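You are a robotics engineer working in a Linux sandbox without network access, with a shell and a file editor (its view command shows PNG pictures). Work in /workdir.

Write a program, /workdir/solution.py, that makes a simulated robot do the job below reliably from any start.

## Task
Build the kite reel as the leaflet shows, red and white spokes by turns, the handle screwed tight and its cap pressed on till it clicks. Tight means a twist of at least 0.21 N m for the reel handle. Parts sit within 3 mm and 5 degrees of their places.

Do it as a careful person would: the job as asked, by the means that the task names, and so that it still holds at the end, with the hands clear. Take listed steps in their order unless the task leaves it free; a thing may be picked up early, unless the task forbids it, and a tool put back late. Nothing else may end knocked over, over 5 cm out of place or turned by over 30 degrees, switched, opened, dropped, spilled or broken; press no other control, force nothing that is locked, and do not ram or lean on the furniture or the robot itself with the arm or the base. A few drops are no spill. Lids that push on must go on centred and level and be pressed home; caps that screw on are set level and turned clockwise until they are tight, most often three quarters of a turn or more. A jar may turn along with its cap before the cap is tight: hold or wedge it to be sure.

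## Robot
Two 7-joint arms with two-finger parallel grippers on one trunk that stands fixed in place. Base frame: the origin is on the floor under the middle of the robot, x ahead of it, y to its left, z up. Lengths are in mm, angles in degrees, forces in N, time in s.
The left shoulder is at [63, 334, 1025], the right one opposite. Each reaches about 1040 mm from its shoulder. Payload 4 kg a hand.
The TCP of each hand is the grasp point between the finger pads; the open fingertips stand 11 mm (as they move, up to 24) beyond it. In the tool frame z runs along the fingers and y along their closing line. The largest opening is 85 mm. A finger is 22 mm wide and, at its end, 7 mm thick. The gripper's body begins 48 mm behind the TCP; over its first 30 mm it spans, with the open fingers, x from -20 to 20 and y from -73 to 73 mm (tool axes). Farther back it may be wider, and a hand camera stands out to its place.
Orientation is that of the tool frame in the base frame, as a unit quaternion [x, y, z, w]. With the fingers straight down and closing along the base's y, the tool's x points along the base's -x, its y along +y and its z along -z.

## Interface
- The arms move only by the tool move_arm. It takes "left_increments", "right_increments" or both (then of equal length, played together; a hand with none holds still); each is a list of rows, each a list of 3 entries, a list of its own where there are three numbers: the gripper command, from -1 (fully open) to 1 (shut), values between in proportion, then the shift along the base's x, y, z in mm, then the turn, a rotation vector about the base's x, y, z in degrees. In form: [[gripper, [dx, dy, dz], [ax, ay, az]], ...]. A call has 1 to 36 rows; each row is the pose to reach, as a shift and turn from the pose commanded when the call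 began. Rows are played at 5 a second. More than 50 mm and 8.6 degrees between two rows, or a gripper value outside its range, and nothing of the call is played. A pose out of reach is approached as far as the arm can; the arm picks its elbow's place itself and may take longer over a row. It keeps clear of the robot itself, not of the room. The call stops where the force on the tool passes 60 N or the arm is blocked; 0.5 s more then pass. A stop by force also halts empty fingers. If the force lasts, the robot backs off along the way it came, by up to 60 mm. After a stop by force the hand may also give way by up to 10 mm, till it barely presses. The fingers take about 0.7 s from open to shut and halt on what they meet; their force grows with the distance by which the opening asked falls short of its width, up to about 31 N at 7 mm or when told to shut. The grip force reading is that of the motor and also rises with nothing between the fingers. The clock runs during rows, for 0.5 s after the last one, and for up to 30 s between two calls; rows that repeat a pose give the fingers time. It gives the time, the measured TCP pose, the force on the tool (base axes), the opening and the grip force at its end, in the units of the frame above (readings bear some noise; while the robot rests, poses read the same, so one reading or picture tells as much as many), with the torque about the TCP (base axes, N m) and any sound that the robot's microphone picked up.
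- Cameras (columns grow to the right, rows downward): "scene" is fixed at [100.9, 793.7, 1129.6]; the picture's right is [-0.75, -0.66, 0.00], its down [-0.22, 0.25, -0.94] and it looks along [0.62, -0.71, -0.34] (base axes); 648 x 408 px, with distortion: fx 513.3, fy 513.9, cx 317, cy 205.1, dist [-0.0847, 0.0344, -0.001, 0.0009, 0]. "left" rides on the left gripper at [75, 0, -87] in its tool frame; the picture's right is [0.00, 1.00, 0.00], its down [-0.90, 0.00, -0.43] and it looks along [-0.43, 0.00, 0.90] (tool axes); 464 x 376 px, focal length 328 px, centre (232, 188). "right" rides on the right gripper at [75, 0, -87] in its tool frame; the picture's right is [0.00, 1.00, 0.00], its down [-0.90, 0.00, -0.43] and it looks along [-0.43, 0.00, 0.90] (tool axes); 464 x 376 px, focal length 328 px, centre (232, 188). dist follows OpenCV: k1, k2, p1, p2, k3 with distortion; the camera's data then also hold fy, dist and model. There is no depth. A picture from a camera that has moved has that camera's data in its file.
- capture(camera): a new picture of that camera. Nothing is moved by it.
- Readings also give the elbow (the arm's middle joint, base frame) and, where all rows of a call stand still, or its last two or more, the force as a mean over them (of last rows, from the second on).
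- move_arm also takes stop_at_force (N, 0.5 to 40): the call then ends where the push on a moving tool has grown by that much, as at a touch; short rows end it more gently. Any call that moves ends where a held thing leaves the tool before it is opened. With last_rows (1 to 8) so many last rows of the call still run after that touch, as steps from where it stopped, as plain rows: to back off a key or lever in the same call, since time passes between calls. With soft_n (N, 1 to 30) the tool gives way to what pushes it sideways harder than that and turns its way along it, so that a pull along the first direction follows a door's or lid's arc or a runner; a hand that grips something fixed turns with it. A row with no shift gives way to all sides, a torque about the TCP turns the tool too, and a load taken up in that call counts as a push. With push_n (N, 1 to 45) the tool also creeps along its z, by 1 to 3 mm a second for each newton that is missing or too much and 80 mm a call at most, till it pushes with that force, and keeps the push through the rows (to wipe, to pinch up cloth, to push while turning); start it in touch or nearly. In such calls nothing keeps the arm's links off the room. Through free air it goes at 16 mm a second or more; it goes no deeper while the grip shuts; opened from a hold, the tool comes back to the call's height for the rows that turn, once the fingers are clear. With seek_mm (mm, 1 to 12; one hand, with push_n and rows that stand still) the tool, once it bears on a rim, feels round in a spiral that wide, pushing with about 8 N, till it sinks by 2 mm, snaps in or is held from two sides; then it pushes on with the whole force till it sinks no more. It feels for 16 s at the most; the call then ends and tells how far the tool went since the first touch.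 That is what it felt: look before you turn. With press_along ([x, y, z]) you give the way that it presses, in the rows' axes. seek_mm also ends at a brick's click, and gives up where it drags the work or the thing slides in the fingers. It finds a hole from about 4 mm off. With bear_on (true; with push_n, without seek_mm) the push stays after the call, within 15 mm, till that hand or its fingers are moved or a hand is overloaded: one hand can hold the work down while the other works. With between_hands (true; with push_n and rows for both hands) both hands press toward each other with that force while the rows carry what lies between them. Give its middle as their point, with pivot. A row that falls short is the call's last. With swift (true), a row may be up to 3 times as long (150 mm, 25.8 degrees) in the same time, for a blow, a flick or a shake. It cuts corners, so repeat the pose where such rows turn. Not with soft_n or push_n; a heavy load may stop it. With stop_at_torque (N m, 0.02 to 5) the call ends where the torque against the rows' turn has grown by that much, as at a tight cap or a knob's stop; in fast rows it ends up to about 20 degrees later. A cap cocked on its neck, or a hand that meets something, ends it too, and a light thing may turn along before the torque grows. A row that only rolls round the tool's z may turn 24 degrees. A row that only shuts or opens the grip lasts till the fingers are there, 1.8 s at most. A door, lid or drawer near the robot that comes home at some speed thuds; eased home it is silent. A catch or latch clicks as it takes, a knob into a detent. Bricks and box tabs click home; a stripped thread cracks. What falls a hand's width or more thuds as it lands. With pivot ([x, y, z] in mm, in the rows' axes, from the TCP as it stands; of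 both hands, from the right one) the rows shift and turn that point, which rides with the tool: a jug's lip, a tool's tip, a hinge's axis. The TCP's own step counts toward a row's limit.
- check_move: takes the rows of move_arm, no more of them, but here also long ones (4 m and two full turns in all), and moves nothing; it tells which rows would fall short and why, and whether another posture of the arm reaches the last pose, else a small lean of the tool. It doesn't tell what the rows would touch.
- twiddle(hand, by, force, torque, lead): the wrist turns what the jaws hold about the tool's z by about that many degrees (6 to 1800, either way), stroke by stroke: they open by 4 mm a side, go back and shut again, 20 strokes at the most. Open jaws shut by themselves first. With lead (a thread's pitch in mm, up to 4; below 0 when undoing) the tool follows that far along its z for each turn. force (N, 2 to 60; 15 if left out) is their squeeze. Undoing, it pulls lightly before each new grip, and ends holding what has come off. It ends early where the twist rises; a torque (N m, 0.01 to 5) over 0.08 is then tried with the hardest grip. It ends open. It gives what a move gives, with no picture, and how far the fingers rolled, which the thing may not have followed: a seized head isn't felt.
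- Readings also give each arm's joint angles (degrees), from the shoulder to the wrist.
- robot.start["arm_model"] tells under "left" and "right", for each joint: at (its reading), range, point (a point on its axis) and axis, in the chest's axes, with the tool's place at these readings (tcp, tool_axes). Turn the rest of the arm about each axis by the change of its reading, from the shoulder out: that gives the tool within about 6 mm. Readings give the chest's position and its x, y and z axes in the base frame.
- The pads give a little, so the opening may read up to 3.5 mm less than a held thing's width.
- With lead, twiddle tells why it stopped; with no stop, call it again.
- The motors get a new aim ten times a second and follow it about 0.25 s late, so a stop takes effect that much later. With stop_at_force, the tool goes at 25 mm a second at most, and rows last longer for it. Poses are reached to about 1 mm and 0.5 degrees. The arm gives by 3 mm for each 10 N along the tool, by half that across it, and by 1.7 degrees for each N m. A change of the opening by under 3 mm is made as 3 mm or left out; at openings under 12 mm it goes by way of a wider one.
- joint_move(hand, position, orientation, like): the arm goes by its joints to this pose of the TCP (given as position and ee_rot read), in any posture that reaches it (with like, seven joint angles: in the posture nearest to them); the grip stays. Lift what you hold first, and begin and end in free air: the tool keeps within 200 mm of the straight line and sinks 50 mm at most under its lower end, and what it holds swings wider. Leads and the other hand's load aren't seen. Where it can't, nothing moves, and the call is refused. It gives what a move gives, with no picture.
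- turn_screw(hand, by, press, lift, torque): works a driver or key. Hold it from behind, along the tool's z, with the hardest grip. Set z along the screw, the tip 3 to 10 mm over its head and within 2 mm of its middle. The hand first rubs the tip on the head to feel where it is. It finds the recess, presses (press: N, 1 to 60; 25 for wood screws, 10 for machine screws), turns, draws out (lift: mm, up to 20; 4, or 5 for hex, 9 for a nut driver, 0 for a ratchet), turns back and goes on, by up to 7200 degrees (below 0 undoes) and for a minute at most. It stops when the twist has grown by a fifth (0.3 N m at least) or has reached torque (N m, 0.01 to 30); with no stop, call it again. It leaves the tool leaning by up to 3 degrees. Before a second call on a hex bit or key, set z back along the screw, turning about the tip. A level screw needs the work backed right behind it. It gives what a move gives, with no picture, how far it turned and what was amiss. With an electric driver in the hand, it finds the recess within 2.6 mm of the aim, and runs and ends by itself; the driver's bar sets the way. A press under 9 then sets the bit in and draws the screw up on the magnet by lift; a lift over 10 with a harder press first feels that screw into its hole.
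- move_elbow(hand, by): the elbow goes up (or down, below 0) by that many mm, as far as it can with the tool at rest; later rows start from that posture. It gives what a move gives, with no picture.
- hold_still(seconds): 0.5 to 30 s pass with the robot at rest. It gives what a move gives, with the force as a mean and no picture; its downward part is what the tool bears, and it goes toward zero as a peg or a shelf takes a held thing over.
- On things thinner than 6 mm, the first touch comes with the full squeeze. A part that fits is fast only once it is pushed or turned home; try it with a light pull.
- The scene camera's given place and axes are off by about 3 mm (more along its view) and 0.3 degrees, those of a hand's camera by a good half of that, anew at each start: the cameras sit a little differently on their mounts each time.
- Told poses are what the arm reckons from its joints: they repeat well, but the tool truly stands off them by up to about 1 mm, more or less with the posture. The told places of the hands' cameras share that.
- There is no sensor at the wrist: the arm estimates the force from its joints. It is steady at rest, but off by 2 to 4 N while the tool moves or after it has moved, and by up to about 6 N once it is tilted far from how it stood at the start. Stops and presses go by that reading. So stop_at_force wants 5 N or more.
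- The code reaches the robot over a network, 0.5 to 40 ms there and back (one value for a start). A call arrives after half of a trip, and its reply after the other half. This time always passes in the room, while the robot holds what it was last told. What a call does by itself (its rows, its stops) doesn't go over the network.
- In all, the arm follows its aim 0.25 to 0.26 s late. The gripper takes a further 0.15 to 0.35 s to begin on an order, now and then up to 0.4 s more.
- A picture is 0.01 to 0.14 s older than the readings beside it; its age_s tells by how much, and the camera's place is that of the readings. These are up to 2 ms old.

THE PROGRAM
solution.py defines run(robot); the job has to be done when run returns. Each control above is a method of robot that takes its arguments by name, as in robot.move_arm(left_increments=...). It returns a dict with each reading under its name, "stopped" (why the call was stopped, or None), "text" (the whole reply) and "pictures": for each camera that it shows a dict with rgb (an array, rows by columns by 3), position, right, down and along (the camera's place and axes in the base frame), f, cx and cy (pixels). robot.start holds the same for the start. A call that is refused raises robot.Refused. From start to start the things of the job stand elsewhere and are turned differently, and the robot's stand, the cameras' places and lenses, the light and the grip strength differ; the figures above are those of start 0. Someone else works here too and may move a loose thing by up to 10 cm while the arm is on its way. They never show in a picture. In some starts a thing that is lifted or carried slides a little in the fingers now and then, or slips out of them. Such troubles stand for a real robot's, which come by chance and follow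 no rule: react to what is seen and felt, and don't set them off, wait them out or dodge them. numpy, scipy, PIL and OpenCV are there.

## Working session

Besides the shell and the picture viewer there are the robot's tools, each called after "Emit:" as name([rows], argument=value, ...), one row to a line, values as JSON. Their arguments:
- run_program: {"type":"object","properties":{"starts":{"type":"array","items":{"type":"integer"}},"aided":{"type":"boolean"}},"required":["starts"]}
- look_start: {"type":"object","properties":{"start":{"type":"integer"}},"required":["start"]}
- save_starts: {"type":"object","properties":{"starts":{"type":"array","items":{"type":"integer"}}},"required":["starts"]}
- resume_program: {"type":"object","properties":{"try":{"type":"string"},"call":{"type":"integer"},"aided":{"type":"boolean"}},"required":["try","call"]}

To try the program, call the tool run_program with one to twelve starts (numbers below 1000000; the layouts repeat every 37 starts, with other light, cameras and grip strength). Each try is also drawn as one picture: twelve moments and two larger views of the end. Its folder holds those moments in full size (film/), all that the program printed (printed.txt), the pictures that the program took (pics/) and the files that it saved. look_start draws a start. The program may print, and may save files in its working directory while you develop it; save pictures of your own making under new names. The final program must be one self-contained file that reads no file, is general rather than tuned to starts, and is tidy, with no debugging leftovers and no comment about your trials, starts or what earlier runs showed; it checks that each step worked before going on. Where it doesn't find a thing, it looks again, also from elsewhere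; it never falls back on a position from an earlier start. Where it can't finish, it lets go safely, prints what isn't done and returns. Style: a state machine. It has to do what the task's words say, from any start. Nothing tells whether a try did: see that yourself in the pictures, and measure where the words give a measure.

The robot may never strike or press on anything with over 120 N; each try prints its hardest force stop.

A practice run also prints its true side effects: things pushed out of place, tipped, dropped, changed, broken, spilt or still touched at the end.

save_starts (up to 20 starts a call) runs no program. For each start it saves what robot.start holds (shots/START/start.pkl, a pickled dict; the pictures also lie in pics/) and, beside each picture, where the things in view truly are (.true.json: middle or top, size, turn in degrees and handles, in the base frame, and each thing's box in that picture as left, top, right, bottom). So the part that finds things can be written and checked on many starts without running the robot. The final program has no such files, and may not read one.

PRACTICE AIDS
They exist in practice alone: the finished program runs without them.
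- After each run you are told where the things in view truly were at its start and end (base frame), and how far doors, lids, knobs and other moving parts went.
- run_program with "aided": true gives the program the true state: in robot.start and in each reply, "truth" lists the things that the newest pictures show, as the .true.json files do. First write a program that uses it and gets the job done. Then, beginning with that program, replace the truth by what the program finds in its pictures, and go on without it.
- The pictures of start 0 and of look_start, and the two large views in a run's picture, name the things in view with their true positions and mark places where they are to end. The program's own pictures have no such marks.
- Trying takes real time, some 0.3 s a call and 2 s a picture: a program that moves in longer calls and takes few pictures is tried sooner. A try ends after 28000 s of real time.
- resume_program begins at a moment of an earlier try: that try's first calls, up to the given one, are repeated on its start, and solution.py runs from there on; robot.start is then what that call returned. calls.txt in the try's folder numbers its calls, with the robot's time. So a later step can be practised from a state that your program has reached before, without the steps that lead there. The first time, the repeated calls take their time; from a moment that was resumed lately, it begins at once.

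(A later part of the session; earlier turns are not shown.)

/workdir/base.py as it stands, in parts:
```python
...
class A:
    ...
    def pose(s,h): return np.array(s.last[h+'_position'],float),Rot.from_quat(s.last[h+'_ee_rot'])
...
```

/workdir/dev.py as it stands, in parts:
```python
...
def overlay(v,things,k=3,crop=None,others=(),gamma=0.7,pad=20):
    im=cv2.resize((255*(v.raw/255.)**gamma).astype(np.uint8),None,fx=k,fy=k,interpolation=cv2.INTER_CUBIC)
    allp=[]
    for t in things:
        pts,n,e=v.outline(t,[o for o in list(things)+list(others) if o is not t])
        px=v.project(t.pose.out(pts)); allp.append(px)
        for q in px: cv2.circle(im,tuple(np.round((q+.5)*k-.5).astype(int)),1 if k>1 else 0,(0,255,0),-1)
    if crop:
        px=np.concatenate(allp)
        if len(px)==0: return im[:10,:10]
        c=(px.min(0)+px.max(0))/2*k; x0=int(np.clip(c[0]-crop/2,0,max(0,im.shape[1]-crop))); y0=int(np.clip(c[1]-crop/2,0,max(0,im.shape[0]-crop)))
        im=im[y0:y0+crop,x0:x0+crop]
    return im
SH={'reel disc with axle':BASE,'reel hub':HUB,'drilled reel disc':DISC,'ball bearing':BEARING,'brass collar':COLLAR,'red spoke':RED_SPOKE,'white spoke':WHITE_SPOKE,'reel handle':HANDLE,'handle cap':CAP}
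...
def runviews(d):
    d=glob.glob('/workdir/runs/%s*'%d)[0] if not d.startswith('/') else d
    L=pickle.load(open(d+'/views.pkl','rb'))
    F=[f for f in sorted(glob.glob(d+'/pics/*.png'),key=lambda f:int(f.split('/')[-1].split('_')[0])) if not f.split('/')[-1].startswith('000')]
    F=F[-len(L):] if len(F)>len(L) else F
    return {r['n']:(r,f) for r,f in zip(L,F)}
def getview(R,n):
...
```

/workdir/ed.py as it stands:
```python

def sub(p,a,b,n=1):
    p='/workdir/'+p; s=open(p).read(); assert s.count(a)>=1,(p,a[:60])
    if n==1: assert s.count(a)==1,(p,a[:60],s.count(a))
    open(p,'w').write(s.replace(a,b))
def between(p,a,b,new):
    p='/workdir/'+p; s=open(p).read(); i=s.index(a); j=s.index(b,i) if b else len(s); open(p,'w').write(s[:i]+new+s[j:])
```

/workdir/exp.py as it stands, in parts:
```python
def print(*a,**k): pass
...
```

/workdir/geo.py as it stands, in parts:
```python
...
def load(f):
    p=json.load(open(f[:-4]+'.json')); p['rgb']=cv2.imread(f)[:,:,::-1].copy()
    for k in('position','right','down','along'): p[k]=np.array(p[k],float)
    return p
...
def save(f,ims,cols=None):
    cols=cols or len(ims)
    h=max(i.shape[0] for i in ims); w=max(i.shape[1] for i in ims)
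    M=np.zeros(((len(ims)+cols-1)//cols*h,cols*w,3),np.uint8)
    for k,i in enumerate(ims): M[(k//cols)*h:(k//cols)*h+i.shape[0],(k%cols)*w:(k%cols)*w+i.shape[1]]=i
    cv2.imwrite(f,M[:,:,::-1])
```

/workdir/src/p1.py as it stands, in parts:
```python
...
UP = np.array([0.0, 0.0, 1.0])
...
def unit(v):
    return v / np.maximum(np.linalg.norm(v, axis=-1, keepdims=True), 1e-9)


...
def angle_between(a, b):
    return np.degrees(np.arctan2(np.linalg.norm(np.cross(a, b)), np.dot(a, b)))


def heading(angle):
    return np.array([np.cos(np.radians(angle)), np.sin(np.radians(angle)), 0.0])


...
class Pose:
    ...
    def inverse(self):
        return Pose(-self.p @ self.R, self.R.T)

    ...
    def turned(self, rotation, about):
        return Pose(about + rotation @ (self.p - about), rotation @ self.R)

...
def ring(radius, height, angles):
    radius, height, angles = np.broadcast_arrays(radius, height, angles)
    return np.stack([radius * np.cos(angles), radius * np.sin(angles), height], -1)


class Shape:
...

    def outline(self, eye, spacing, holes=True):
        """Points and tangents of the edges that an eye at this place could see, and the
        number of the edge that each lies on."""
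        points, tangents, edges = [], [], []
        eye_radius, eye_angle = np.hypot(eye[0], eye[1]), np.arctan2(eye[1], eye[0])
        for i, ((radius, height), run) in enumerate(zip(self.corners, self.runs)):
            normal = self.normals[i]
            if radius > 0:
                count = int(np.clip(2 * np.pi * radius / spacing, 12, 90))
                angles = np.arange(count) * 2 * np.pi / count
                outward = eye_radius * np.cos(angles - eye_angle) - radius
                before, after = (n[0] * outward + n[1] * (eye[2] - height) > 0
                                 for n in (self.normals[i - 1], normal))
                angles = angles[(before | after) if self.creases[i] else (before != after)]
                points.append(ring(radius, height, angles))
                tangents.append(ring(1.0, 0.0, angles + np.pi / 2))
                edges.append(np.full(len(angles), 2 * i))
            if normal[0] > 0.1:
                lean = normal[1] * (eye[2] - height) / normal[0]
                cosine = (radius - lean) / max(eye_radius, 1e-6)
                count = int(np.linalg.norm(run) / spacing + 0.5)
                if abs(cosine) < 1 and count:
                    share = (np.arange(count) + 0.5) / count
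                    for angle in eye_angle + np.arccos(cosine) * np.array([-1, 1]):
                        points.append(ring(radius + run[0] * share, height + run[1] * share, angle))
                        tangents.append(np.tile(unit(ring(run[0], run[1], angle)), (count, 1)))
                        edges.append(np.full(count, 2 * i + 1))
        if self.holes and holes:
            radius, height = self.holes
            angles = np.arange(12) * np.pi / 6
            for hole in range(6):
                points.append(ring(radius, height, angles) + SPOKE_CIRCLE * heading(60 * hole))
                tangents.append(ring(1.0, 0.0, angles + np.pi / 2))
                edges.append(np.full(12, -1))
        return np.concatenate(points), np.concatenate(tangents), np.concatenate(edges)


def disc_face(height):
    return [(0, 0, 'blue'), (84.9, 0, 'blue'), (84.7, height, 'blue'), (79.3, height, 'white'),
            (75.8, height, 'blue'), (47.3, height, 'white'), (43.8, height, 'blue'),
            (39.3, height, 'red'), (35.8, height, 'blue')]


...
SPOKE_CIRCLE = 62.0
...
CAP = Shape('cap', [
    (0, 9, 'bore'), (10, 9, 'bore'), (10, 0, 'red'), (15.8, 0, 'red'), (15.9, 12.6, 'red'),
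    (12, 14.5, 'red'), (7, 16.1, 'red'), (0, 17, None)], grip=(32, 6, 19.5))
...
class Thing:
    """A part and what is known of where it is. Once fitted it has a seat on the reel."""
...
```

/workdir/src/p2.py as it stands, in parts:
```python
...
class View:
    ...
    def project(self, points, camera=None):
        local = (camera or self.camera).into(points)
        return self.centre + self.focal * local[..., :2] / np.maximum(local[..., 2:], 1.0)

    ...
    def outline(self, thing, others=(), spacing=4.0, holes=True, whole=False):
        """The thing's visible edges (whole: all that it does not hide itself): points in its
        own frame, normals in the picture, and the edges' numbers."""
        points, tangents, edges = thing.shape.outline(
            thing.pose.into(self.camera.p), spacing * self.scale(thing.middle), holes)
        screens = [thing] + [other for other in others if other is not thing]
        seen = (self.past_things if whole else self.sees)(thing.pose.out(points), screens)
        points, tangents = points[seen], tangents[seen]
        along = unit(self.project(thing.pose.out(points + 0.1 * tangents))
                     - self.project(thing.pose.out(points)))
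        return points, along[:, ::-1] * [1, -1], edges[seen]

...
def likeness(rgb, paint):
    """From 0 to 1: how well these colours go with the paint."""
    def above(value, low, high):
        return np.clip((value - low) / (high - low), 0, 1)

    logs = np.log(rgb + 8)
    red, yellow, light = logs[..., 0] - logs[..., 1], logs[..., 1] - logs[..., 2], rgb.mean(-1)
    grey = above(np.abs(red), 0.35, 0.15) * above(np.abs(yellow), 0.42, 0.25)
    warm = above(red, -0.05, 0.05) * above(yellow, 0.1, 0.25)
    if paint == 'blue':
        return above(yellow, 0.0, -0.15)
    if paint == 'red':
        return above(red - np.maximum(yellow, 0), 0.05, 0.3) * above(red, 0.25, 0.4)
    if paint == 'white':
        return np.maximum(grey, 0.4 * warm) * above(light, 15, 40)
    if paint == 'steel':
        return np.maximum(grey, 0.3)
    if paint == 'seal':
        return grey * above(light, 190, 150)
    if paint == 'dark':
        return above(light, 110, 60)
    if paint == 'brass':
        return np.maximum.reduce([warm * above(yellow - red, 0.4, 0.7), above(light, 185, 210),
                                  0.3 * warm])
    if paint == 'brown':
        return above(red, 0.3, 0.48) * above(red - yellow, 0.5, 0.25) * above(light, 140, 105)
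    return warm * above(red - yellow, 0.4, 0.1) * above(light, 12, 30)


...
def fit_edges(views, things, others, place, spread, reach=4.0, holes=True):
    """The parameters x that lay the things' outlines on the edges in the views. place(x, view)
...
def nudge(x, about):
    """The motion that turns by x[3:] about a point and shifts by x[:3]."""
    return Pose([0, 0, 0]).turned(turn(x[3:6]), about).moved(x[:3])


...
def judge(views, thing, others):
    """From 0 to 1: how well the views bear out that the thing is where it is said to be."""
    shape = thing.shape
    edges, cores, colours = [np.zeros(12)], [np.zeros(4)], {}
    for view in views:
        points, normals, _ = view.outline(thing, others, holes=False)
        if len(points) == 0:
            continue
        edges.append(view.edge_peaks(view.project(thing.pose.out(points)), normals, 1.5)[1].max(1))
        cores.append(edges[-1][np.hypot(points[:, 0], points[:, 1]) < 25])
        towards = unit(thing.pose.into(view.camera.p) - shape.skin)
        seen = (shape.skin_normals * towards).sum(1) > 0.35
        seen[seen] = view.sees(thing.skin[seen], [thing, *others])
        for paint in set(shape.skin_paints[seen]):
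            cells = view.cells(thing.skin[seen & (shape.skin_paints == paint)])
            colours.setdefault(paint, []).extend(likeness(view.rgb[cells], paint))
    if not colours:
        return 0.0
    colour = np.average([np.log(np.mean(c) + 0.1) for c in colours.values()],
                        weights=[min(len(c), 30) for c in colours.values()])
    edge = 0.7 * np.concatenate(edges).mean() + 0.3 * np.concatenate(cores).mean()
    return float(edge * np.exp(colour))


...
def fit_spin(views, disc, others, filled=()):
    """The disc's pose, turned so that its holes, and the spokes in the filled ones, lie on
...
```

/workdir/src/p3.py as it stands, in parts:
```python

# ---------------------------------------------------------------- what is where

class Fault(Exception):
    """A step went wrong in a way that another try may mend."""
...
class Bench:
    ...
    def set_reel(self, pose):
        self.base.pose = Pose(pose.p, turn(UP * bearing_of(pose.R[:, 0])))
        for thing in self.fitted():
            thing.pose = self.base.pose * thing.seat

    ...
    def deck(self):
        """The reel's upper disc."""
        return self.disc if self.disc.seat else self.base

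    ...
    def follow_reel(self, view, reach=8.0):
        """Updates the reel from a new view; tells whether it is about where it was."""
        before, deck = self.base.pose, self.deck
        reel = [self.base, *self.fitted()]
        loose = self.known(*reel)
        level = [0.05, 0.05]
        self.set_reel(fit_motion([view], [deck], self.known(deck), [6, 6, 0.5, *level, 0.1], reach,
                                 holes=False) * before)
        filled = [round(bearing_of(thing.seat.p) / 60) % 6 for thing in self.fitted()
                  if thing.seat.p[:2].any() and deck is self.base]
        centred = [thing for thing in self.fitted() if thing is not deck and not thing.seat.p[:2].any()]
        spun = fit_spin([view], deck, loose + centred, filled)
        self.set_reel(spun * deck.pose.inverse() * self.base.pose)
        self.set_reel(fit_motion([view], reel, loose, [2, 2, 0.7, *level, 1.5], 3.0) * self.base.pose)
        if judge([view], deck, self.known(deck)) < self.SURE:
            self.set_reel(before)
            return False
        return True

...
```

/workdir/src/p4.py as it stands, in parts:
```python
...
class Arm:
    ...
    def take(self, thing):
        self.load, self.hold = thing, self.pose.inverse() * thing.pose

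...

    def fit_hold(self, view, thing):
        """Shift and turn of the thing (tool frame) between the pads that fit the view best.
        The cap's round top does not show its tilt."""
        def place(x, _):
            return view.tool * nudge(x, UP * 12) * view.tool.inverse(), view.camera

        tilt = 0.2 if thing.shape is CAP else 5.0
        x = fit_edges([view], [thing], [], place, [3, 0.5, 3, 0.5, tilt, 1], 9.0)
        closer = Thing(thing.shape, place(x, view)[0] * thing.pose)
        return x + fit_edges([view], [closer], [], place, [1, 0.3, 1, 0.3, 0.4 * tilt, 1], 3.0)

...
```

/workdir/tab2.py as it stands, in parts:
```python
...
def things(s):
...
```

View /workdir/v/a.png

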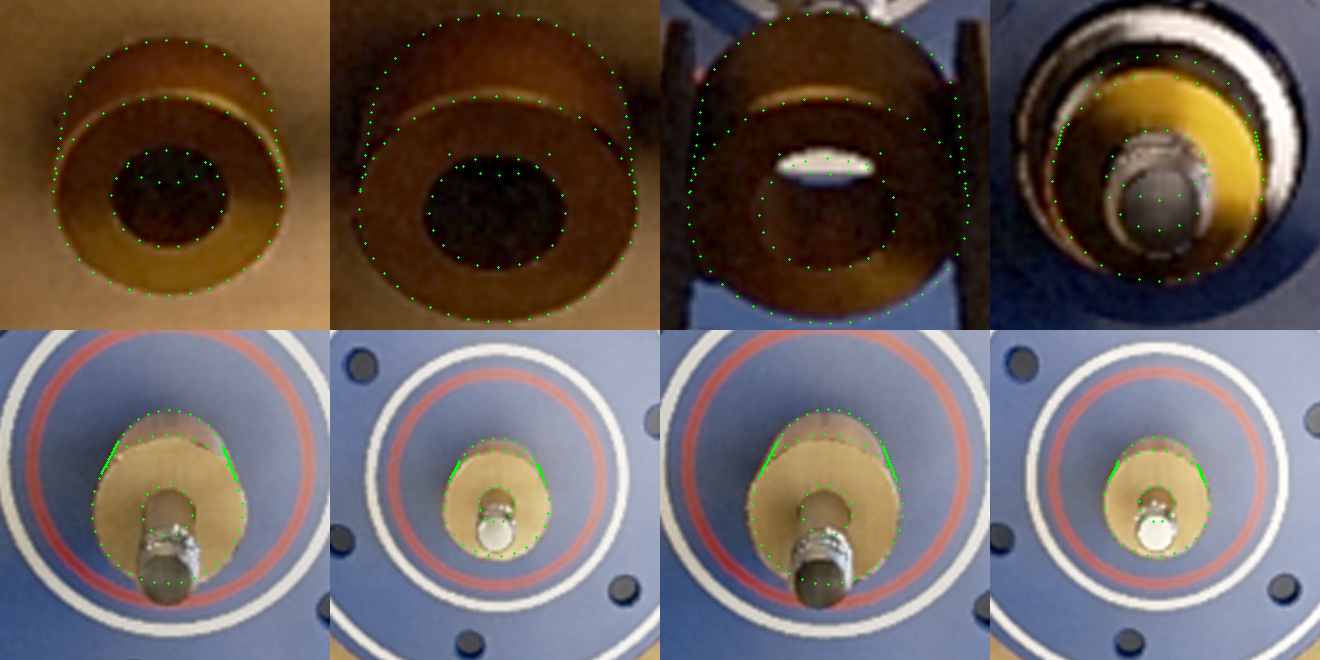

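```bash
cd /workdir && sed -n '/== white spoke 2/,$p' runs/032_start67/printed.txt | cut -c1-200 | head -48; cat > t.py <<'E'
from dev import *
R=runviews('032_start67')
ims=[]
for n in sorted(R):
    r,f=R[n]
    if n>164 and r['load'] and len(ims)<8:
        v,b=getview(R,n); t=b.things[r['load']]
        print(n,r['side'],t.lean,[(x['centre'],x['tilt']) for x in r['truth'] if x['name']=='white spoke' and x['centre'][2]>755 and np.linalg.norm(np.array(x['centre'])-t.middle)<20],t.middle)
        ims.append(overlay(v,[t],k=1))
save('v/a.png',ims,4)
E
python3 t.py
```

```text
== white spoke 2 #154 t=259 real=516
   #158 follow white spoke 0.37 err[-0.1 -0.7 -0.9] lean 0.0/0
   #161 follow white spoke 0.42 err[-0.3 -0.9 -1.2] lean 0.1/0
   #162 pick left white spoke at [653.  398.7 820.7] tilt 0 J7 -61 gap 17.1 hold [-0.4  0.  77.1] err[-0.6 -0.7 -1.2] lean 0.3/0
      #164 stopped in row 6 (left hand): the held thing left the tool; the commanded pose is now the measured one
white spoke 2: the white spoke slipped out of the left hand
== white spoke 2 #165 t=274 real=549
   #170 spot white spoke err[-0.9 -1.2 -0.1] lean 90.0/90
   #175 study white spoke err[-1.3 -1.1 -0.1] lean 90.0/90
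   #182 pick left white spoke at [571.9 425.2 768.5] tilt 0 J7 -65 gap 17.7 hold [-63.4  -0.   15.8] err[-1.8 -1.2 -0.1] lean 90.0/90
   #185 measure_hold x [ 1.1  0.2 -1.4 -0.   0.7  0.3] judge 0.56 -> 0.58 hold [-63.4  -0.   15.8] err[ 0.4 -0.8 -0.2] lean 90.0/90
   #189 put_down [539.8 520.2 768.4] [571.4 465.1 752.9]
   #195 study white spoke err[-0.  -0.9 -0.1] lean 90.0/90
   #203 pick left white spoke at [537.  530.7 771.1] tilt 28 J7 60 gap 17.7 hold [56.8 -0.  50.5] err[ 0.1 -0.5 -0.1] lean 90.0/90
   #206 travel left [ 30.2  61.4 -37.4 100.5  93.6  93.2  25.1] want [ 54.   53.8   0.  100.8  76.1  65.7  27.9]
   #207 measure_hold x [-1.9  0.3  1.5 -0.1  4.1  0.5] judge 0.35 -> 0.57 hold [56.8 -0.  50.5] err[ 0.2  0.7 -0.4] lean 0.1/179
   #207 follow_reel True 0.72 [635.3 127.3 744.8] 100.1 err[0.3 1.3 0.3] lean 0.0/0 spin -16.9
   #210 measure_hold x [ 0.3 -0.1 -0.7 -0.1 -3.1  0.9] judge 0.36 -> 0.51 hold [55.   0.8 52.9] err[0.4 0.8 0.4] lean 3.2/179
   #210 follow_reel True 0.62 [635.3 128.  744.6] 99.1 err[0.3 2.  0.1] lean 0.0/0 spin -17.9
the white spoke stays 9.5 mm too high
   #220 measure_hold x [ 0.7 -0.2 -1.3  0.  -0.8 -0.1] judge 0.47 -> 0.55 hold [55.   0.8 52.9] err[0.4 1.2 0.1] lean 0.8/176
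   #220 follow_reel True 0.73 [635.1 127.3 744.8] -170.7 err[0.1 1.3 0.3] lean 0.0/0 spin 12.3
   #223 travel left [-37.7  68.4 -58.6  98.5 150.4  -6.2 102.3] want [ -4.3  50.1   0.  100.3 -98.8  48.8 -35.7]
   #224 measure_hold x [-8.9 -0.3  6.7  0.2 11.  -1.5] judge 0.22 -> 0.36 hold [52.8 -1.1 48.3] err[ 5.8 -8.8  0.8] lean 11.2/159
white spoke 2: no way to bring the white spoke to its place
== white spoke 2 #224 t=360 real=734
   #226 travel left [ 34.7  71.2  27.3  35.  142.5 -94.9 -16.4] want [ 28.3  70.9   0.   33.1 -13.6  91.7 155.1]
   #227 measure_hold x [ 4.2 -0.  -5.9 -0.1  9.3  1. ] judge 0.17 -> 0.68 hold [62.2 -0.2 33.4] err[-0.9  0.  -0.6] lean 99.3/80
   #229 travel left [ 40.9  63.6  30.1  53.5 143.4 -78.  -13.3] want [ 30.2  62.    0.   52.2 -10.2  72.6 153.2]
   #232 put_down [575.  -24.  773.9] [506.9 -26.3 752.9]
      #233 left hand would fall short: row 16, 17, 18 (row 16: joint 5, 7 at its end (1 is at the shoulder); short by 22.0 mm and 7.0 degrees; another posture of the arm reaches the last pose)
      #235 joint_move
   #242 study white spoke err[-0.3  0.3 -0.1] lean 90.0/90
   #247 travel left [ 59.7  44.3  17.1 100.8  28.3  19.7 -74.4] want [ 49.3  43.9   0.   99.7  52.1  27.  -94.3]
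   #252 pick left white spoke at [520.2 -27.1 771.5] tilt 27 J7 -75 gap 17.7 hold [57.6  0.  50.3] err[ 1.1 -0.2 -0.1] lean 90.0/89
   #255 travel left [  39.3   88.8   89.9  107.6   31.5 -115.2  104.3] want [  -3.8   48.7    0.   106.3 -111.    50.8  -26.6]
   #256 measure_hold x [-2.4 -0.5  2.3  0.1  2.3 -0.2] judge 0.26 -> 0.44 hold [56.6 -0.7 50.3] err[ 1.2 -0.7  0.5] lean 2.3/1
   #259 measure_hold x [-0.3 -1.2  1.8  0.2 -4.8  0.3] judge 0.05 -> 0.10 hold [52.9 -1.8 56.6] err[ 2.5 -5.   0.4] lean 4.6/3
the white spoke stays 9.9 mm too high
   #265 measure_hold x [-1.5 -1.4  1.3  0.7 -1.4 -2.2] judge 0.05 -> 0.17 hold [50.2 -5.8 59.1] err[ 2.6 -8.2  1.6] lean 2.7/2
   #266 travel left [  37.8   75.9   76.   107.4   47.9 -101.6  121.4] want [  -3.2   48.2    0.   106.1 -109.6   46.3  -25.7]
   #267 measure_hold x [ 0.2 -0.5 -0.4 -0.2  0.1  2.4] judge 0.11 -> 0.19 hold [50.7 -4.1 58.6] err[ 1.8 -7.7  1.2] lean 2.3/4
   #273 stay {'push_n': 12.0, 'seek_mm': 4.0, 'press_along': [0, 0, -1]} [683.9 159.7 832.8] F [3.7 0.4 9.5]
the white spoke stays 9.5 mm too high
   #275 measure_hold x [ 3.1 -1.9 -0.1  0.9 -6.5 -2. ] judge 0.08 -> 0.28 hold [48.1 -8.3 63.8] err[  0.3 -10.8   1.5] lean 6.8/4
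   #276 travel left [ 40.2  72.5  79.1 104.8  55.5 -96.  116.1] want [  -0.8   44.2    0.   103.5 -101.1   38.   -38.3]
   #277 measure_hold x [-0.4  1.9 -1.1 -1.   1.7  2.7] judge 0.10 -> 0.25 hold [49.6 -3.2 61.4] err[ 2.4 -7.9  1. ] lean 3.1/10
   #280 measure_hold x [ 1.1 -0.8 -2.1  0.3  4.1 -0.4] judge 0.09 -> 0.20 hold [54.  -4.7 55.7] err[-0.6 -4.8  0.9] lean 4.1/8
185 left 89.98801383939927 [([550.0, 503.0, 769.0], 90)] [550.36 502.17 768.82]
207 left 0.1089164466661022 [([572.0, 128.0, 814.0], 179)] [572.21 128.72 813.61]
210 left 0.15900284920330954 [([646.0, 67.0, 814.0], 179)] [646.16  67.21 813.88]
220 left 0.7760906304910192 [([644.0, 65.0, 815.0], 176)] [644.4   66.24 815.1 ]
224 left 0.15576217947370127 [([693.0, 141.0, 833.0], 159)] [696.47 137.02 830.38]
227 left 90.2028209927119 [([546.0, -25.0, 780.0], 80)] [549.33 -26.27 769.12]
256 left 0.18790623523123087 [([696.0, 136.0, 846.0], 1)] [696.38 137.26 845.7 ]
259 left 0.2318452563391746 [([696.0, 139.0, 810.0], 3)] [697.05 137.73 809.8 ]
```

View /workdir/v/a.png

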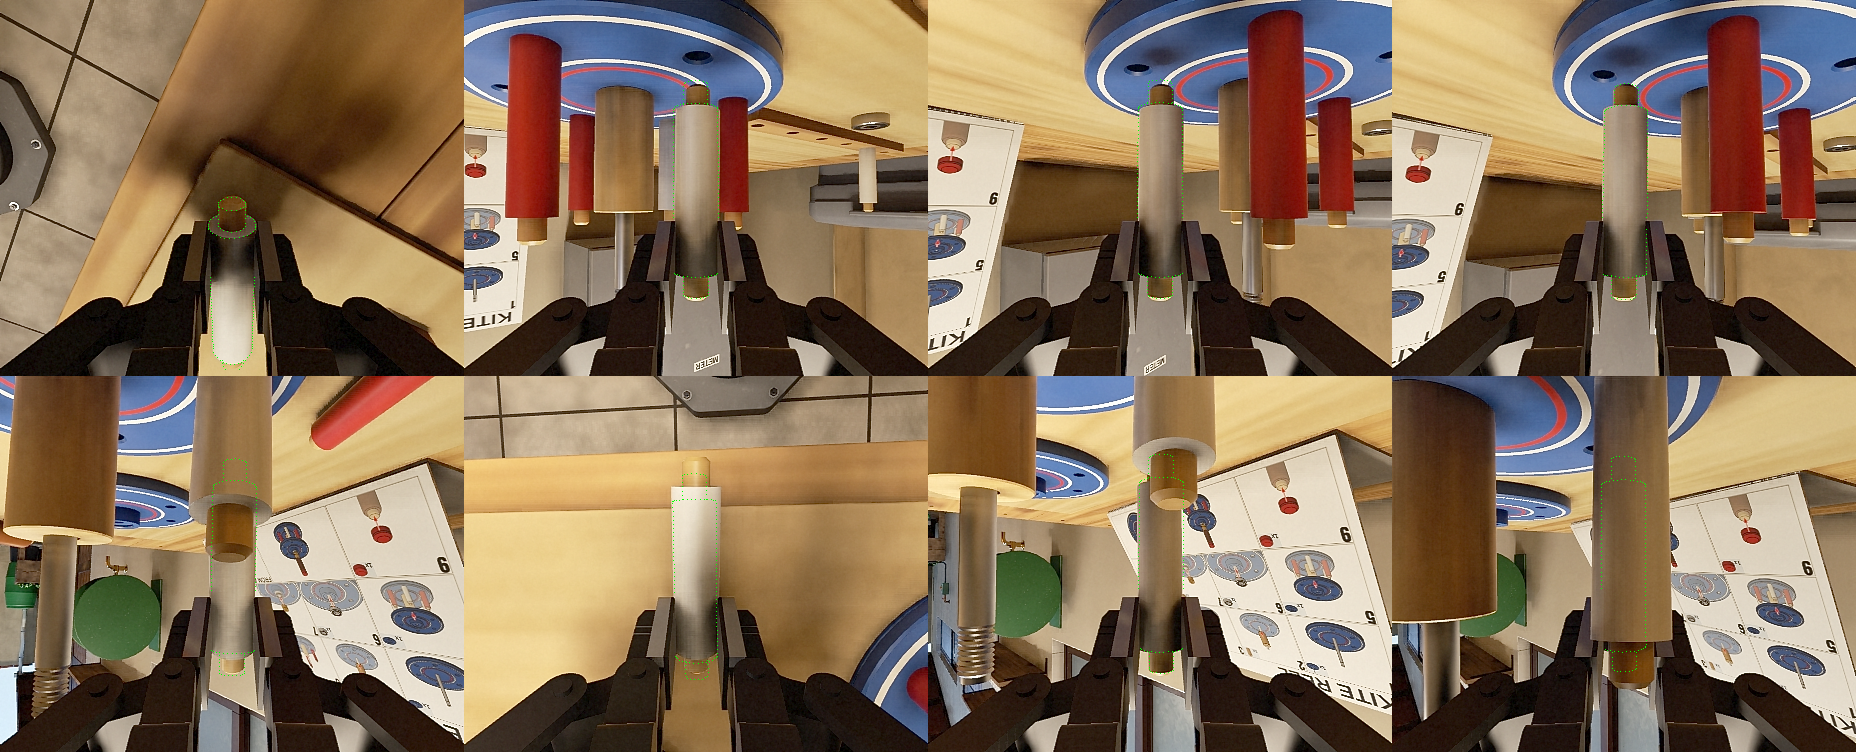

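```bash
cd /workdir && grep -l "left the tool" runs/*/printed.txt | while read f; do echo "--- $f"; grep -B2 -A4 "left the tool" $f | cut -c1-170 | head -9; done; ls runs | wc -l
```

```text
--- runs/012_start0/printed.txt
299.1 right [574.1, -297.7, 771.9] F [-1.6, 0.2, 1.4] T [-0.05, -0.08, 0.08] gap 50.0 0.0 [-2.0, 46.1, 5.4, 95.5, -29.5, 40.7, -73.7]
300.6 right [573.7, -297.6, 771.8] F [-1.7, 0.4, 1.3] T [-0.05, -0.03, 0.08] gap 30.9 30.7
302.0 right [573.8, -297.6, 899.7] F [-0.2, 1.7, 1.1] T [-0.3, 0.0, 0.11] gap 0.0 24.7 heard: thud stopped in row 3 (right hand): the held thing left the tool; the comman
305.7 right [600.0, -149.4, 899.5] F [-1.0, -0.5, 0.1] T [0.04, -0.08, 0.03] gap 0.0 24.8 [14.3, 55.4, -12.0, 47.7, 9.2, 92.7, -3.3]
309.4 right [579.4, -40.4, 901.1] F [-0.9, -0.8, 1.4] T [-0.12, -0.02, -0.13] gap 0.0 24.5 [64.6, 56.1, 36.9, 134.5, -11.1, -70.6, -31.3]
310.6 right [580.4, -40.1, 829.2] F [-0.7, -0.7, 4.1] T [-0.21, 0.56, 0.02] gap 0.0 25.4 [63.6, 69.0, 32.7, 130.8, -17.9, -77.2, -35.1]
315.2 right [580.2, -40.5, 789.3] F [-0.8, -0.6, 3.0] T [-0.2, 0.28, -0.07] gap 0.0 25.2 [62.8, 75.2, 30.2, 127.7, -21.2, -79.8, -35.9]
--- runs/023_start39/printed.txt
   #153 follow white spoke 0.50 err[ 0.6  0.3 -1.2] lean 0.2/0
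   #154 pick left white spoke at [645.6 446.8 820.9] tilt 0 J7 -28 gap 17.1 hold [-0.5 -0.  77.3] err[ 0.5  0.7 -1.2] lean 0.2/0
      #155 stopped in row 14 (left hand): the held thing left the tool; the commanded pose is now the measured one
white spoke 3: the white spoke slipped out of the left hand
== white spoke 3 #155 t=268 real=611
   #160 spot white spoke err[  1.1  -3.  -11.1] lean 90.0/89
   #165 study white spoke err[ 1.  -3.  -4.8] lean 91.4/89
--
== ball bearing #223 t=370 real=857
--- runs/032_start67/printed.txt
   #161 follow white spoke 0.42 err[-0.3 -0.9 -1.2] lean 0.1/0
   #162 pick left white spoke at [653.  398.7 820.7] tilt 0 J7 -61 gap 17.1 hold [-0.4  0.  77.1] err[-0.6 -0.7 -1.2] lean 0.3/0
      #164 stopped in row 6 (left hand): the held thing left the tool; the commanded pose is now the measured one
white spoke 2: the white spoke slipped out of the left hand
== white spoke 2 #165 t=274 real=549
   #170 spot white spoke err[-0.9 -1.2 -0.1] lean 90.0/90
   #175 study white spoke err[-1.3 -1.1 -0.1] lean 90.0/90
60
```

```bash
cd /workdir && grep -n "slipped\|thud" runs/0[2-3]*/printed.txt | cut -c1-200 | head -20; sed -n '/== white spoke 3/,/== drilled/p' runs/023_start39/printed.txt | cut -c1-190 | head -40; sed -n 1,200p mock.py | head -80
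```

```text
runs/023_start39/printed.txt:54:white spoke 3: the white spoke slipped out of the left hand
runs/023_start39/printed.txt:77:ball bearing: the ball bearing slipped out of the left hand
runs/032_start67/printed.txt:51:white spoke 2: the white spoke slipped out of the left hand
== white spoke 3 #147 t=252 real=576
   #153 follow white spoke 0.50 err[ 0.6  0.3 -1.2] lean 0.2/0
   #154 pick left white spoke at [645.6 446.8 820.9] tilt 0 J7 -28 gap 17.1 hold [-0.5 -0.  77.3] err[ 0.5  0.7 -1.2] lean 0.2/0
      #155 stopped in row 14 (left hand): the held thing left the tool; the commanded pose is now the measured one
white spoke 3: the white spoke slipped out of the left hand
== white spoke 3 #155 t=268 real=611
   #160 spot white spoke err[  1.1  -3.  -11.1] lean 90.0/89
   #165 study white spoke err[ 1.  -3.  -4.8] lean 91.4/89
   #173 pick left white spoke at [639.2 256.4 784.3] tilt 1 J7 -103 gap 17.5 hold [-63.4   0.   20.8] err[-0.2 -0.  -0.2] lean 90.8/90
   #176 measure_hold x [ 0.6  0.1 -0.8 -0.   0.7 -0.3] judge 0.58 -> 0.64 hold [-63.4   0.   20.8] err[ 0.4  0.4 -0.1] lean 89.9/90
   #180 put_down [569.2 270.9 773.4] [505.1 270.3 752.9]
   #185 study white spoke err[ 0.4 -0.8 -0.1] lean 90.0/90
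   #192 pick left white spoke at [580.1 270.5 771. ] tilt 28 J7 -18 gap 17.5 hold [-55.9  -0.   50.4] err[ 1.2  0.4 -0.1] lean 90.0/90
   #195 measure_hold x [ 0.5 -0.1  0.8  0.   0.2  0.1] judge 0.50 -> 0.81 hold [-55.3  -0.3  51.4] err[0.3 0.1 0.9] lean 0.2/180
   #195 follow_reel True 0.78 [637.  119.3 744.3] -29.6 err[ 1.   1.3 -0.2] lean 0.0/0 spin -0.6
   #199 insert depth 0.8 F [-3.   1.4  5.1]
   #203 follow_reel True 0.84 [637.3 118.  744.1] -29.5 err[ 1.3 -0.  -0.4] lean 0.0/0 spin -0.5
   #203 seat_miss white spoke 0.84 [ 0.2  0.  -0.8]
== drilled disc #203 t=339 real=777
# kinematic dry run of the planning on the true layouts (no pictures)
exec(open('/workdir/dev.py').read())
class Refused(Exception): pass
class Mock:
    Refused=Refused
    def __init__(s,n):
        s.start=pickle.load(open('/workdir/shots/%d/start.pkl'%n,'rb')); s.st=dict(s.start); s.rows=0; s.bad=[]
    def set(s,side,pose,cmd=None):
        arm=getattr(s.job,side); j,strain=arm.posture(pose)
        if strain==np.inf: s.bad.append((s.job.state,side,pose.p.round().tolist(),j.round().tolist()))
        s.st[side+'_position']=pose.p; s.st[side+'_ee_rot']=Rotation.from_matrix(pose.R).as_quat(); s.st[side+'_joint angles']=j*arm.senses
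    def move_arm(s,**k):
        side='left' if 'left_increments' in k else 'right'; arm=getattr(s.job,side); rows=k[side+'_increments']
        assert len(rows)<=36
        prev=[0,[0,0,0],[0,0,0]]
        for r in rows:
            d=np.linalg.norm(np.subtract(r[1],prev[1])); tv=turn_of(turn(r[2])@turn(prev[2]).T); a=np.linalg.norm(tv)
            assert d<=50 and (a<=8.6 or (a<24 and abs(unit(tv)@arm.pose.axis)>.999)),(d,a)
            prev=r; s.set(side,Pose(arm.pose.p+r[1],turn(r[2])@arm.pose.R))
        s.rows+=len(rows)+2.5
        s.st[side+'_finger_gap']=(1-rows[-1][0])/2*85.3 if rows[-1][0]<1 else s.width
        return dict(s.st,text='',stopped=None)
    def check_move(s,**k): return dict(text='ok')
    def joint_move(s,hand,position,orientation,like):
        s.set(hand,Pose(position,Rotation.from_quat(orientation).as_matrix())); return dict(s.st,text='',stopped=None)
def layout(n):
    T={}
    for f in glob.glob('/workdir/shots/%d/**/*.true.json'%n,recursive=True):
        d=json.load(open(f))
        for t in (d if isinstance(d,list) else d['things']): T[(t['name'],round(t['centre'][1]/24) if 'spoke' in t['name'] else 0)]=t
    return list(T.values())
def make(n,log=True):
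    m=Mock(n); j=m.job=Job(m); b=j.bench; T=layout(n)
    for t in T:
        if t['name'] in SH:
            th=next((x for x in b.things if x.shape is SH[t['name']] and x.pose is None),None)
            if th is None: continue
            th.pose=truething(t).pose
    b.place_board()
    for a in (j.left,j.right): a.swing_to(j.parking(a))
    return m,j,b
Arm.look=lambda s:None; Arm.measure_hold=lambda s,v:None; Bench.follow=lambda *a,**k:True; Bench.follow_reel=lambda *a,**k:True
Bench.shows_reel=lambda *a:True; Job.seat_miss=lambda *a:0.; Bench.refine=lambda s,t,p,v,f:(1,p)
_pick=Job.pick
def pick(s,arm,t,*a):
    s.robot.width=t.shape.width; _pick(s,arm,t,*a); s.robot.log.append('%s:%s(%.0f)'%(arm.side[0],t.shape.name.split()[-1] if t.shape is not BASE else 'BASE',angle_between(arm.pose.axis,-UP))+(str(arm.joints[3:].round()) if t.shape is HANDLE and arm.side=='right' else ''))
Job.pick=pick
_lg=Job.let_go
def lg(s,arm):
    if arm.side=='right': s.robot.log.append('r>'+str(arm.joints[3:].round()))
    _lg(s,arm)
Job.let_go=lg
_hr=Job.hold_reel
def hr(s,t):
    s.robot.log.append('rhold%.0f'%bearing_of(t.axis)+str(s.right.posture(t)[0][3:].round())); _hr(s,t)
Job.hold_reel=hr
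if __name__=='__main__':
  for n in map(int,sys.argv[1:]):
    t0=time.time(); m,j,b=make(n); m.log=[]
    miss=[t.shape.name for t in b.things if t.pose is None]
    if miss: print(n,'missing',miss); continue
    def down():
        j.take_handle(-135); j.left.roll(270); b.one(HANDLE).seat=Pose(UP*124); b.set_reel(b.base.pose)
    def tight():
        arm=j.left; m.width=0
        try: j.tighten_handle()
        except Fault: pass
        j.release_reel()
    def press():
        try: m.width=0; j.press_cap()
        except Fault: pass
    j.steps['handle run down']=down; j.steps['handle tight']=tight; j.steps['cap pressed home']=press; j.state='disc with axle'; j.TRIES=1
    j.run()
    print(n,'t=%.0f cpu=%.0f'%(m.rows/5,time.time()-t0),b.base.pose.p.round(),' '.join(x for x in m.log if x[0]=='r' or not x.endswith('(0)') or 'BASE' in x))
    seen=set()
    for x in m.bad:
        if x[:2] not in seen: seen.add(x[:2]); print('    out of reach',x)
```

```bash
cd /workdir && cat > e1.py <<'E'
from ed import *
# outline without edge numbers
between('src/p1.py','    def outline(self, eye','def disc_face','''    def outline(self, eye, spacing, holes=True):
        """Points and tangents of the edges that an eye at this place could see."""
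        points, tangents = [], []
        eye_radius, eye_angle = np.hypot(eye[0], eye[1]), np.arctan2(eye[1], eye[0])
        for i, ((radius, height), run) in enumerate(zip(self.corners, self.runs)):
            normal = self.normals[i]
            if radius > 0:
                count = int(np.clip(2 * np.pi * radius / spacing, 12, 90))
                angles = np.arange(count) * 2 * np.pi / count
                outward = eye_radius * np.cos(angles - eye_angle) - radius
                before, after = (n[0] * outward + n[1] * (eye[2] - height) > 0
                                 for n in (self.normals[i - 1], normal))
                angles = angles[(before | after) if self.creases[i] else (before != after)]
                points.append(ring(radius, height, angles))
                tangents.append(ring(1.0, 0.0, angles + np.pi / 2))
            if normal[0] > 0.1:
                lean = normal[1] * (eye[2] - height) / normal[0]
                cosine = (radius - lean) / max(eye_radius, 1e-6)
                count = int(np.linalg.norm(run) / spacing + 0.5)
                if abs(cosine) < 1 and count:
                    share = (np.arange(count) + 0.5) / count
                    for angle in eye_angle + np.arccos(cosine) * np.array([-1, 1]):
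                        points.append(ring(radius + run[0] * share, height + run[1] * share, angle))
                        tangents.append(np.tile(unit(ring(run[0], run[1], angle)), (count, 1)))
        if self.holes and holes:
            radius, height = self.holes
            angles = np.arange(12) * np.pi / 6
            for hole in range(6):
                points.append(ring(radius, height, angles) + SPOKE_CIRCLE * heading(60 * hole))
                tangents.append(ring(1.0, 0.0, angles + np.pi / 2))
        return np.concatenate(points), np.concatenate(tangents)


''')
sub('src/p2.py','''        own frame, normals in the picture, and the edges' numbers."""
        points, tangents, edges = thing''','''        own frame, and normals in the picture."""
        points, tangents = thing''')
sub('src/p2.py','[1, -1], edges[seen]','[1, -1]')
sub('src/p2.py','points, normals, _ = view.outline','points, normals = view.outline',0)
sub('dev.py','pts,n,e=v.outline(t,[o','pts,n=v.outline(t,[o')
sub('src/p2.py','''                                  0.3 * warm])''','''                                  warm * (0.3 + 0.4 * above(light, 45, 25))])''')
# spin only from steep views
sub('src/p3.py','''        spun = fit_spin([view], deck, loose + centred, filled)
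        self.set_reel(spun * deck.pose.inverse() * self.base.pose)
''','''        if angle_between(view.camera.p - deck.middle, UP) < 58:
            spun = fit_spin([view], deck, loose + centred, filled)
            self.set_reel(spun * deck.pose.inverse() * self.base.pose)
''')
between('src/p4.py','    def fit_hold(','\n\n# ------','''    def fit_hold(self, view, tilt):
        """The load where the view shows it between the pads, turned by no more than about tilt."""
        def place(x, _):
            return view.tool * nudge(x, UP * 12) * view.tool.inverse(), view.camera

        model = Thing(self.load.shape, self.load.pose)
        for spread, reach in (([3, 0.5, 3, 0.5, tilt, 1], 9.0), ([1, 0.3, 1, 0.3, 0.4 * tilt, 1], 3.0)):
            model.pose = place(fit_edges([view], [model], [], place, spread, reach), view)[0] * model.pose
        return model

    def measure_hold(self, view):
        """Updates how the load sits in the fingers, if it has slid or turned. A turn does not
        show on the cap's round top, and only faintly on a thing that is held from the side."""
        thing = self.load
        sideways = angle_between(self.hold.axis, -UP) > 35
        for tilt in (0.2,) if thing.shape is CAP else (0.2, 5.0) if sideways else (5.0,):
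            slid = self.fit_hold(view, tilt)
            shift = np.linalg.norm(view.project(slid.skin) - view.project(thing.skin), axis=1).mean()
            if shift > 2.0 and judge([view], slid, []) > max(1.1 * judge([view], thing, []), 0.15):
                thing.pose = slid.pose
                self.take(thing)
''')
E
python3 e1.py; cat > t.py <<'E'
from dev import *
class A(Arm):
    def __init__(s): pass
for run,ns in (('032_start67',(185,207,210,220,224,227)),('023_start39',(176,195)),('032_start47',None),('032_start51',None),('032_start56',None),('032_start59',None)):
    R=runviews(run)
    for n in ns or sorted(R):
        r,f=R[n]
        if not r['load']: continue
        v,b=getview(R,n); t=b.things[r['load']]
        a=A(); a.pose=v.tool; a.take(t)
        if angle_between(a.hold.axis,-UP)<35: continue
        x=min([x for x in r['truth'] if SH.get(x['name']) is t.shape],key=lambda x:np.linalg.norm(np.array(x['centre'])-t.middle))
        print(run,n,t.shape.name,'j0 %.2f lean %.1f/%d'%(judge([v],t,[]),t.lean,x['tilt']),t.middle-x['centre'],end=' | ')
        for tilt in (0.2,5):
            m=a.fit_hold(v,tilt); print('%.2f %.1f'%(judge([v],m,[]),m.lean),m.middle-x['centre'],end=' | ')
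        a.measure_hold(v); print('-> %.1f'%t.lean,t.middle-x['centre'])
E
python3 t.py
```

```text
032_start67 185 white spoke j0 0.56 lean 90.0/90 [ 0.36 -0.83 -0.18] | 0.58 89.9 [ 0.15 -0.33  0.33] | 0.58 89.3 [-0.19  0.21  0.96] | -> 90.0 [ 0.36 -0.83 -0.18]
032_start67 207 white spoke j0 0.35 lean 0.1/179 [ 0.21  0.72 -0.39] | 0.57 0.4 [ 0.46  1.58 -0.11] | 0.57 4.1 [0.19 1.34 0.11] | -> 0.1 [ 0.21  0.72 -0.39]
032_start67 210 white spoke j0 0.36 lean 0.2/179 [ 0.16  0.21 -0.12] | 0.48 0.9 [0.72 1.2  0.21] | 0.51 3.2 [0.43 0.81 0.37] | -> 3.2 [0.43 0.81 0.37]
032_start67 220 white spoke j0 0.47 lean 0.8/176 [0.4  1.24 0.1 ] | 0.53 0.8 [-0.19  0.19  0.25] | 0.55 0.0 [-0.18  0.18  0.24] | -> 0.8 [0.4  1.24 0.1 ]
032_start67 224 white spoke j0 0.22 lean 0.2/159 [ 3.47 -3.98 -2.62] | 0.28 0.8 [ 2.91 -3.59 -1.56] | 0.36 11.2 [ 5.83 -8.78  0.67] | -> 16.4 [ 4.59 -7.04  0.79]
032_start67 227 white spoke j0 0.17 lean 90.2/80 [  3.33  -1.27 -10.88] | 0.48 90.1 [-2.9   0.23  0.72] | 0.68 99.3 [-0.92  0.04 -0.57] | -> 99.3 [-0.92  0.04 -0.55]
023_start39 176 white spoke j0 0.58 lean 89.9/90 [ 0.45  0.39 -0.12] | 0.63 89.8 [ 0.71  0.16 -0.07] | 0.64 89.2 [1.19 0.15 0.39] | -> 89.9 [ 0.45  0.39 -0.12]
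023_start39 195 white spoke j0 0.50 lean 0.2/180 [-0.28 -0.8   0.8 ] | 0.81 0.2 [0.35 0.13 0.52] | 0.81 0.2 [0.3  0.07 0.85] | -> 0.2 [0.35 0.13 0.52]
032_start47 297 handle j0 0.20 lean 0.1/0 [-1.74 -0.04 -0.21] | 0.46 0.0 [-0.34  0.3  -0.1 ] | 0.46 0.8 [-0.26  0.31  0.02] | -> 0.0 [-0.34  0.3  -0.1 ]
032_start51 295 handle j0 0.53 lean 0.5/0 [ 0.35 -0.73  0.21] | 0.66 0.4 [ 0.59 -0.32  0.03] | 0.67 0.3 [ 0.59 -0.36  0.11] | -> 0.5 [ 0.35 -0.73  0.21]
032_start56 278 handle j0 0.52 lean 90.0/90 [ 0.7  -0.73  0.11] | 0.60 90.0 [ 0.66 -1.36 -0.25] | 0.60 90.3 [ 0.71 -1.46 -0.26] | -> 90.0 [ 0.7  -0.73  0.11]
032_start56 299 handle j0 0.73 lean 0.2/0 [ 0.58 -0.32 -0.25] | 0.76 0.3 [ 0.74 -0.44 -0.39] | 0.76 0.3 [ 0.74 -0.44 -0.37] | -> 0.2 [ 0.58 -0.32 -0.25]
032_start59 268 handle j0 0.27 lean 0.4/0 [ 0.15  0.18 -0.67] | 0.48 0.6 [-0.09  1.17  0.16] | 0.49 0.8 [-0.1   1.17  0.2 ] | -> 0.6 [-0.09  1.17  0.16]
```

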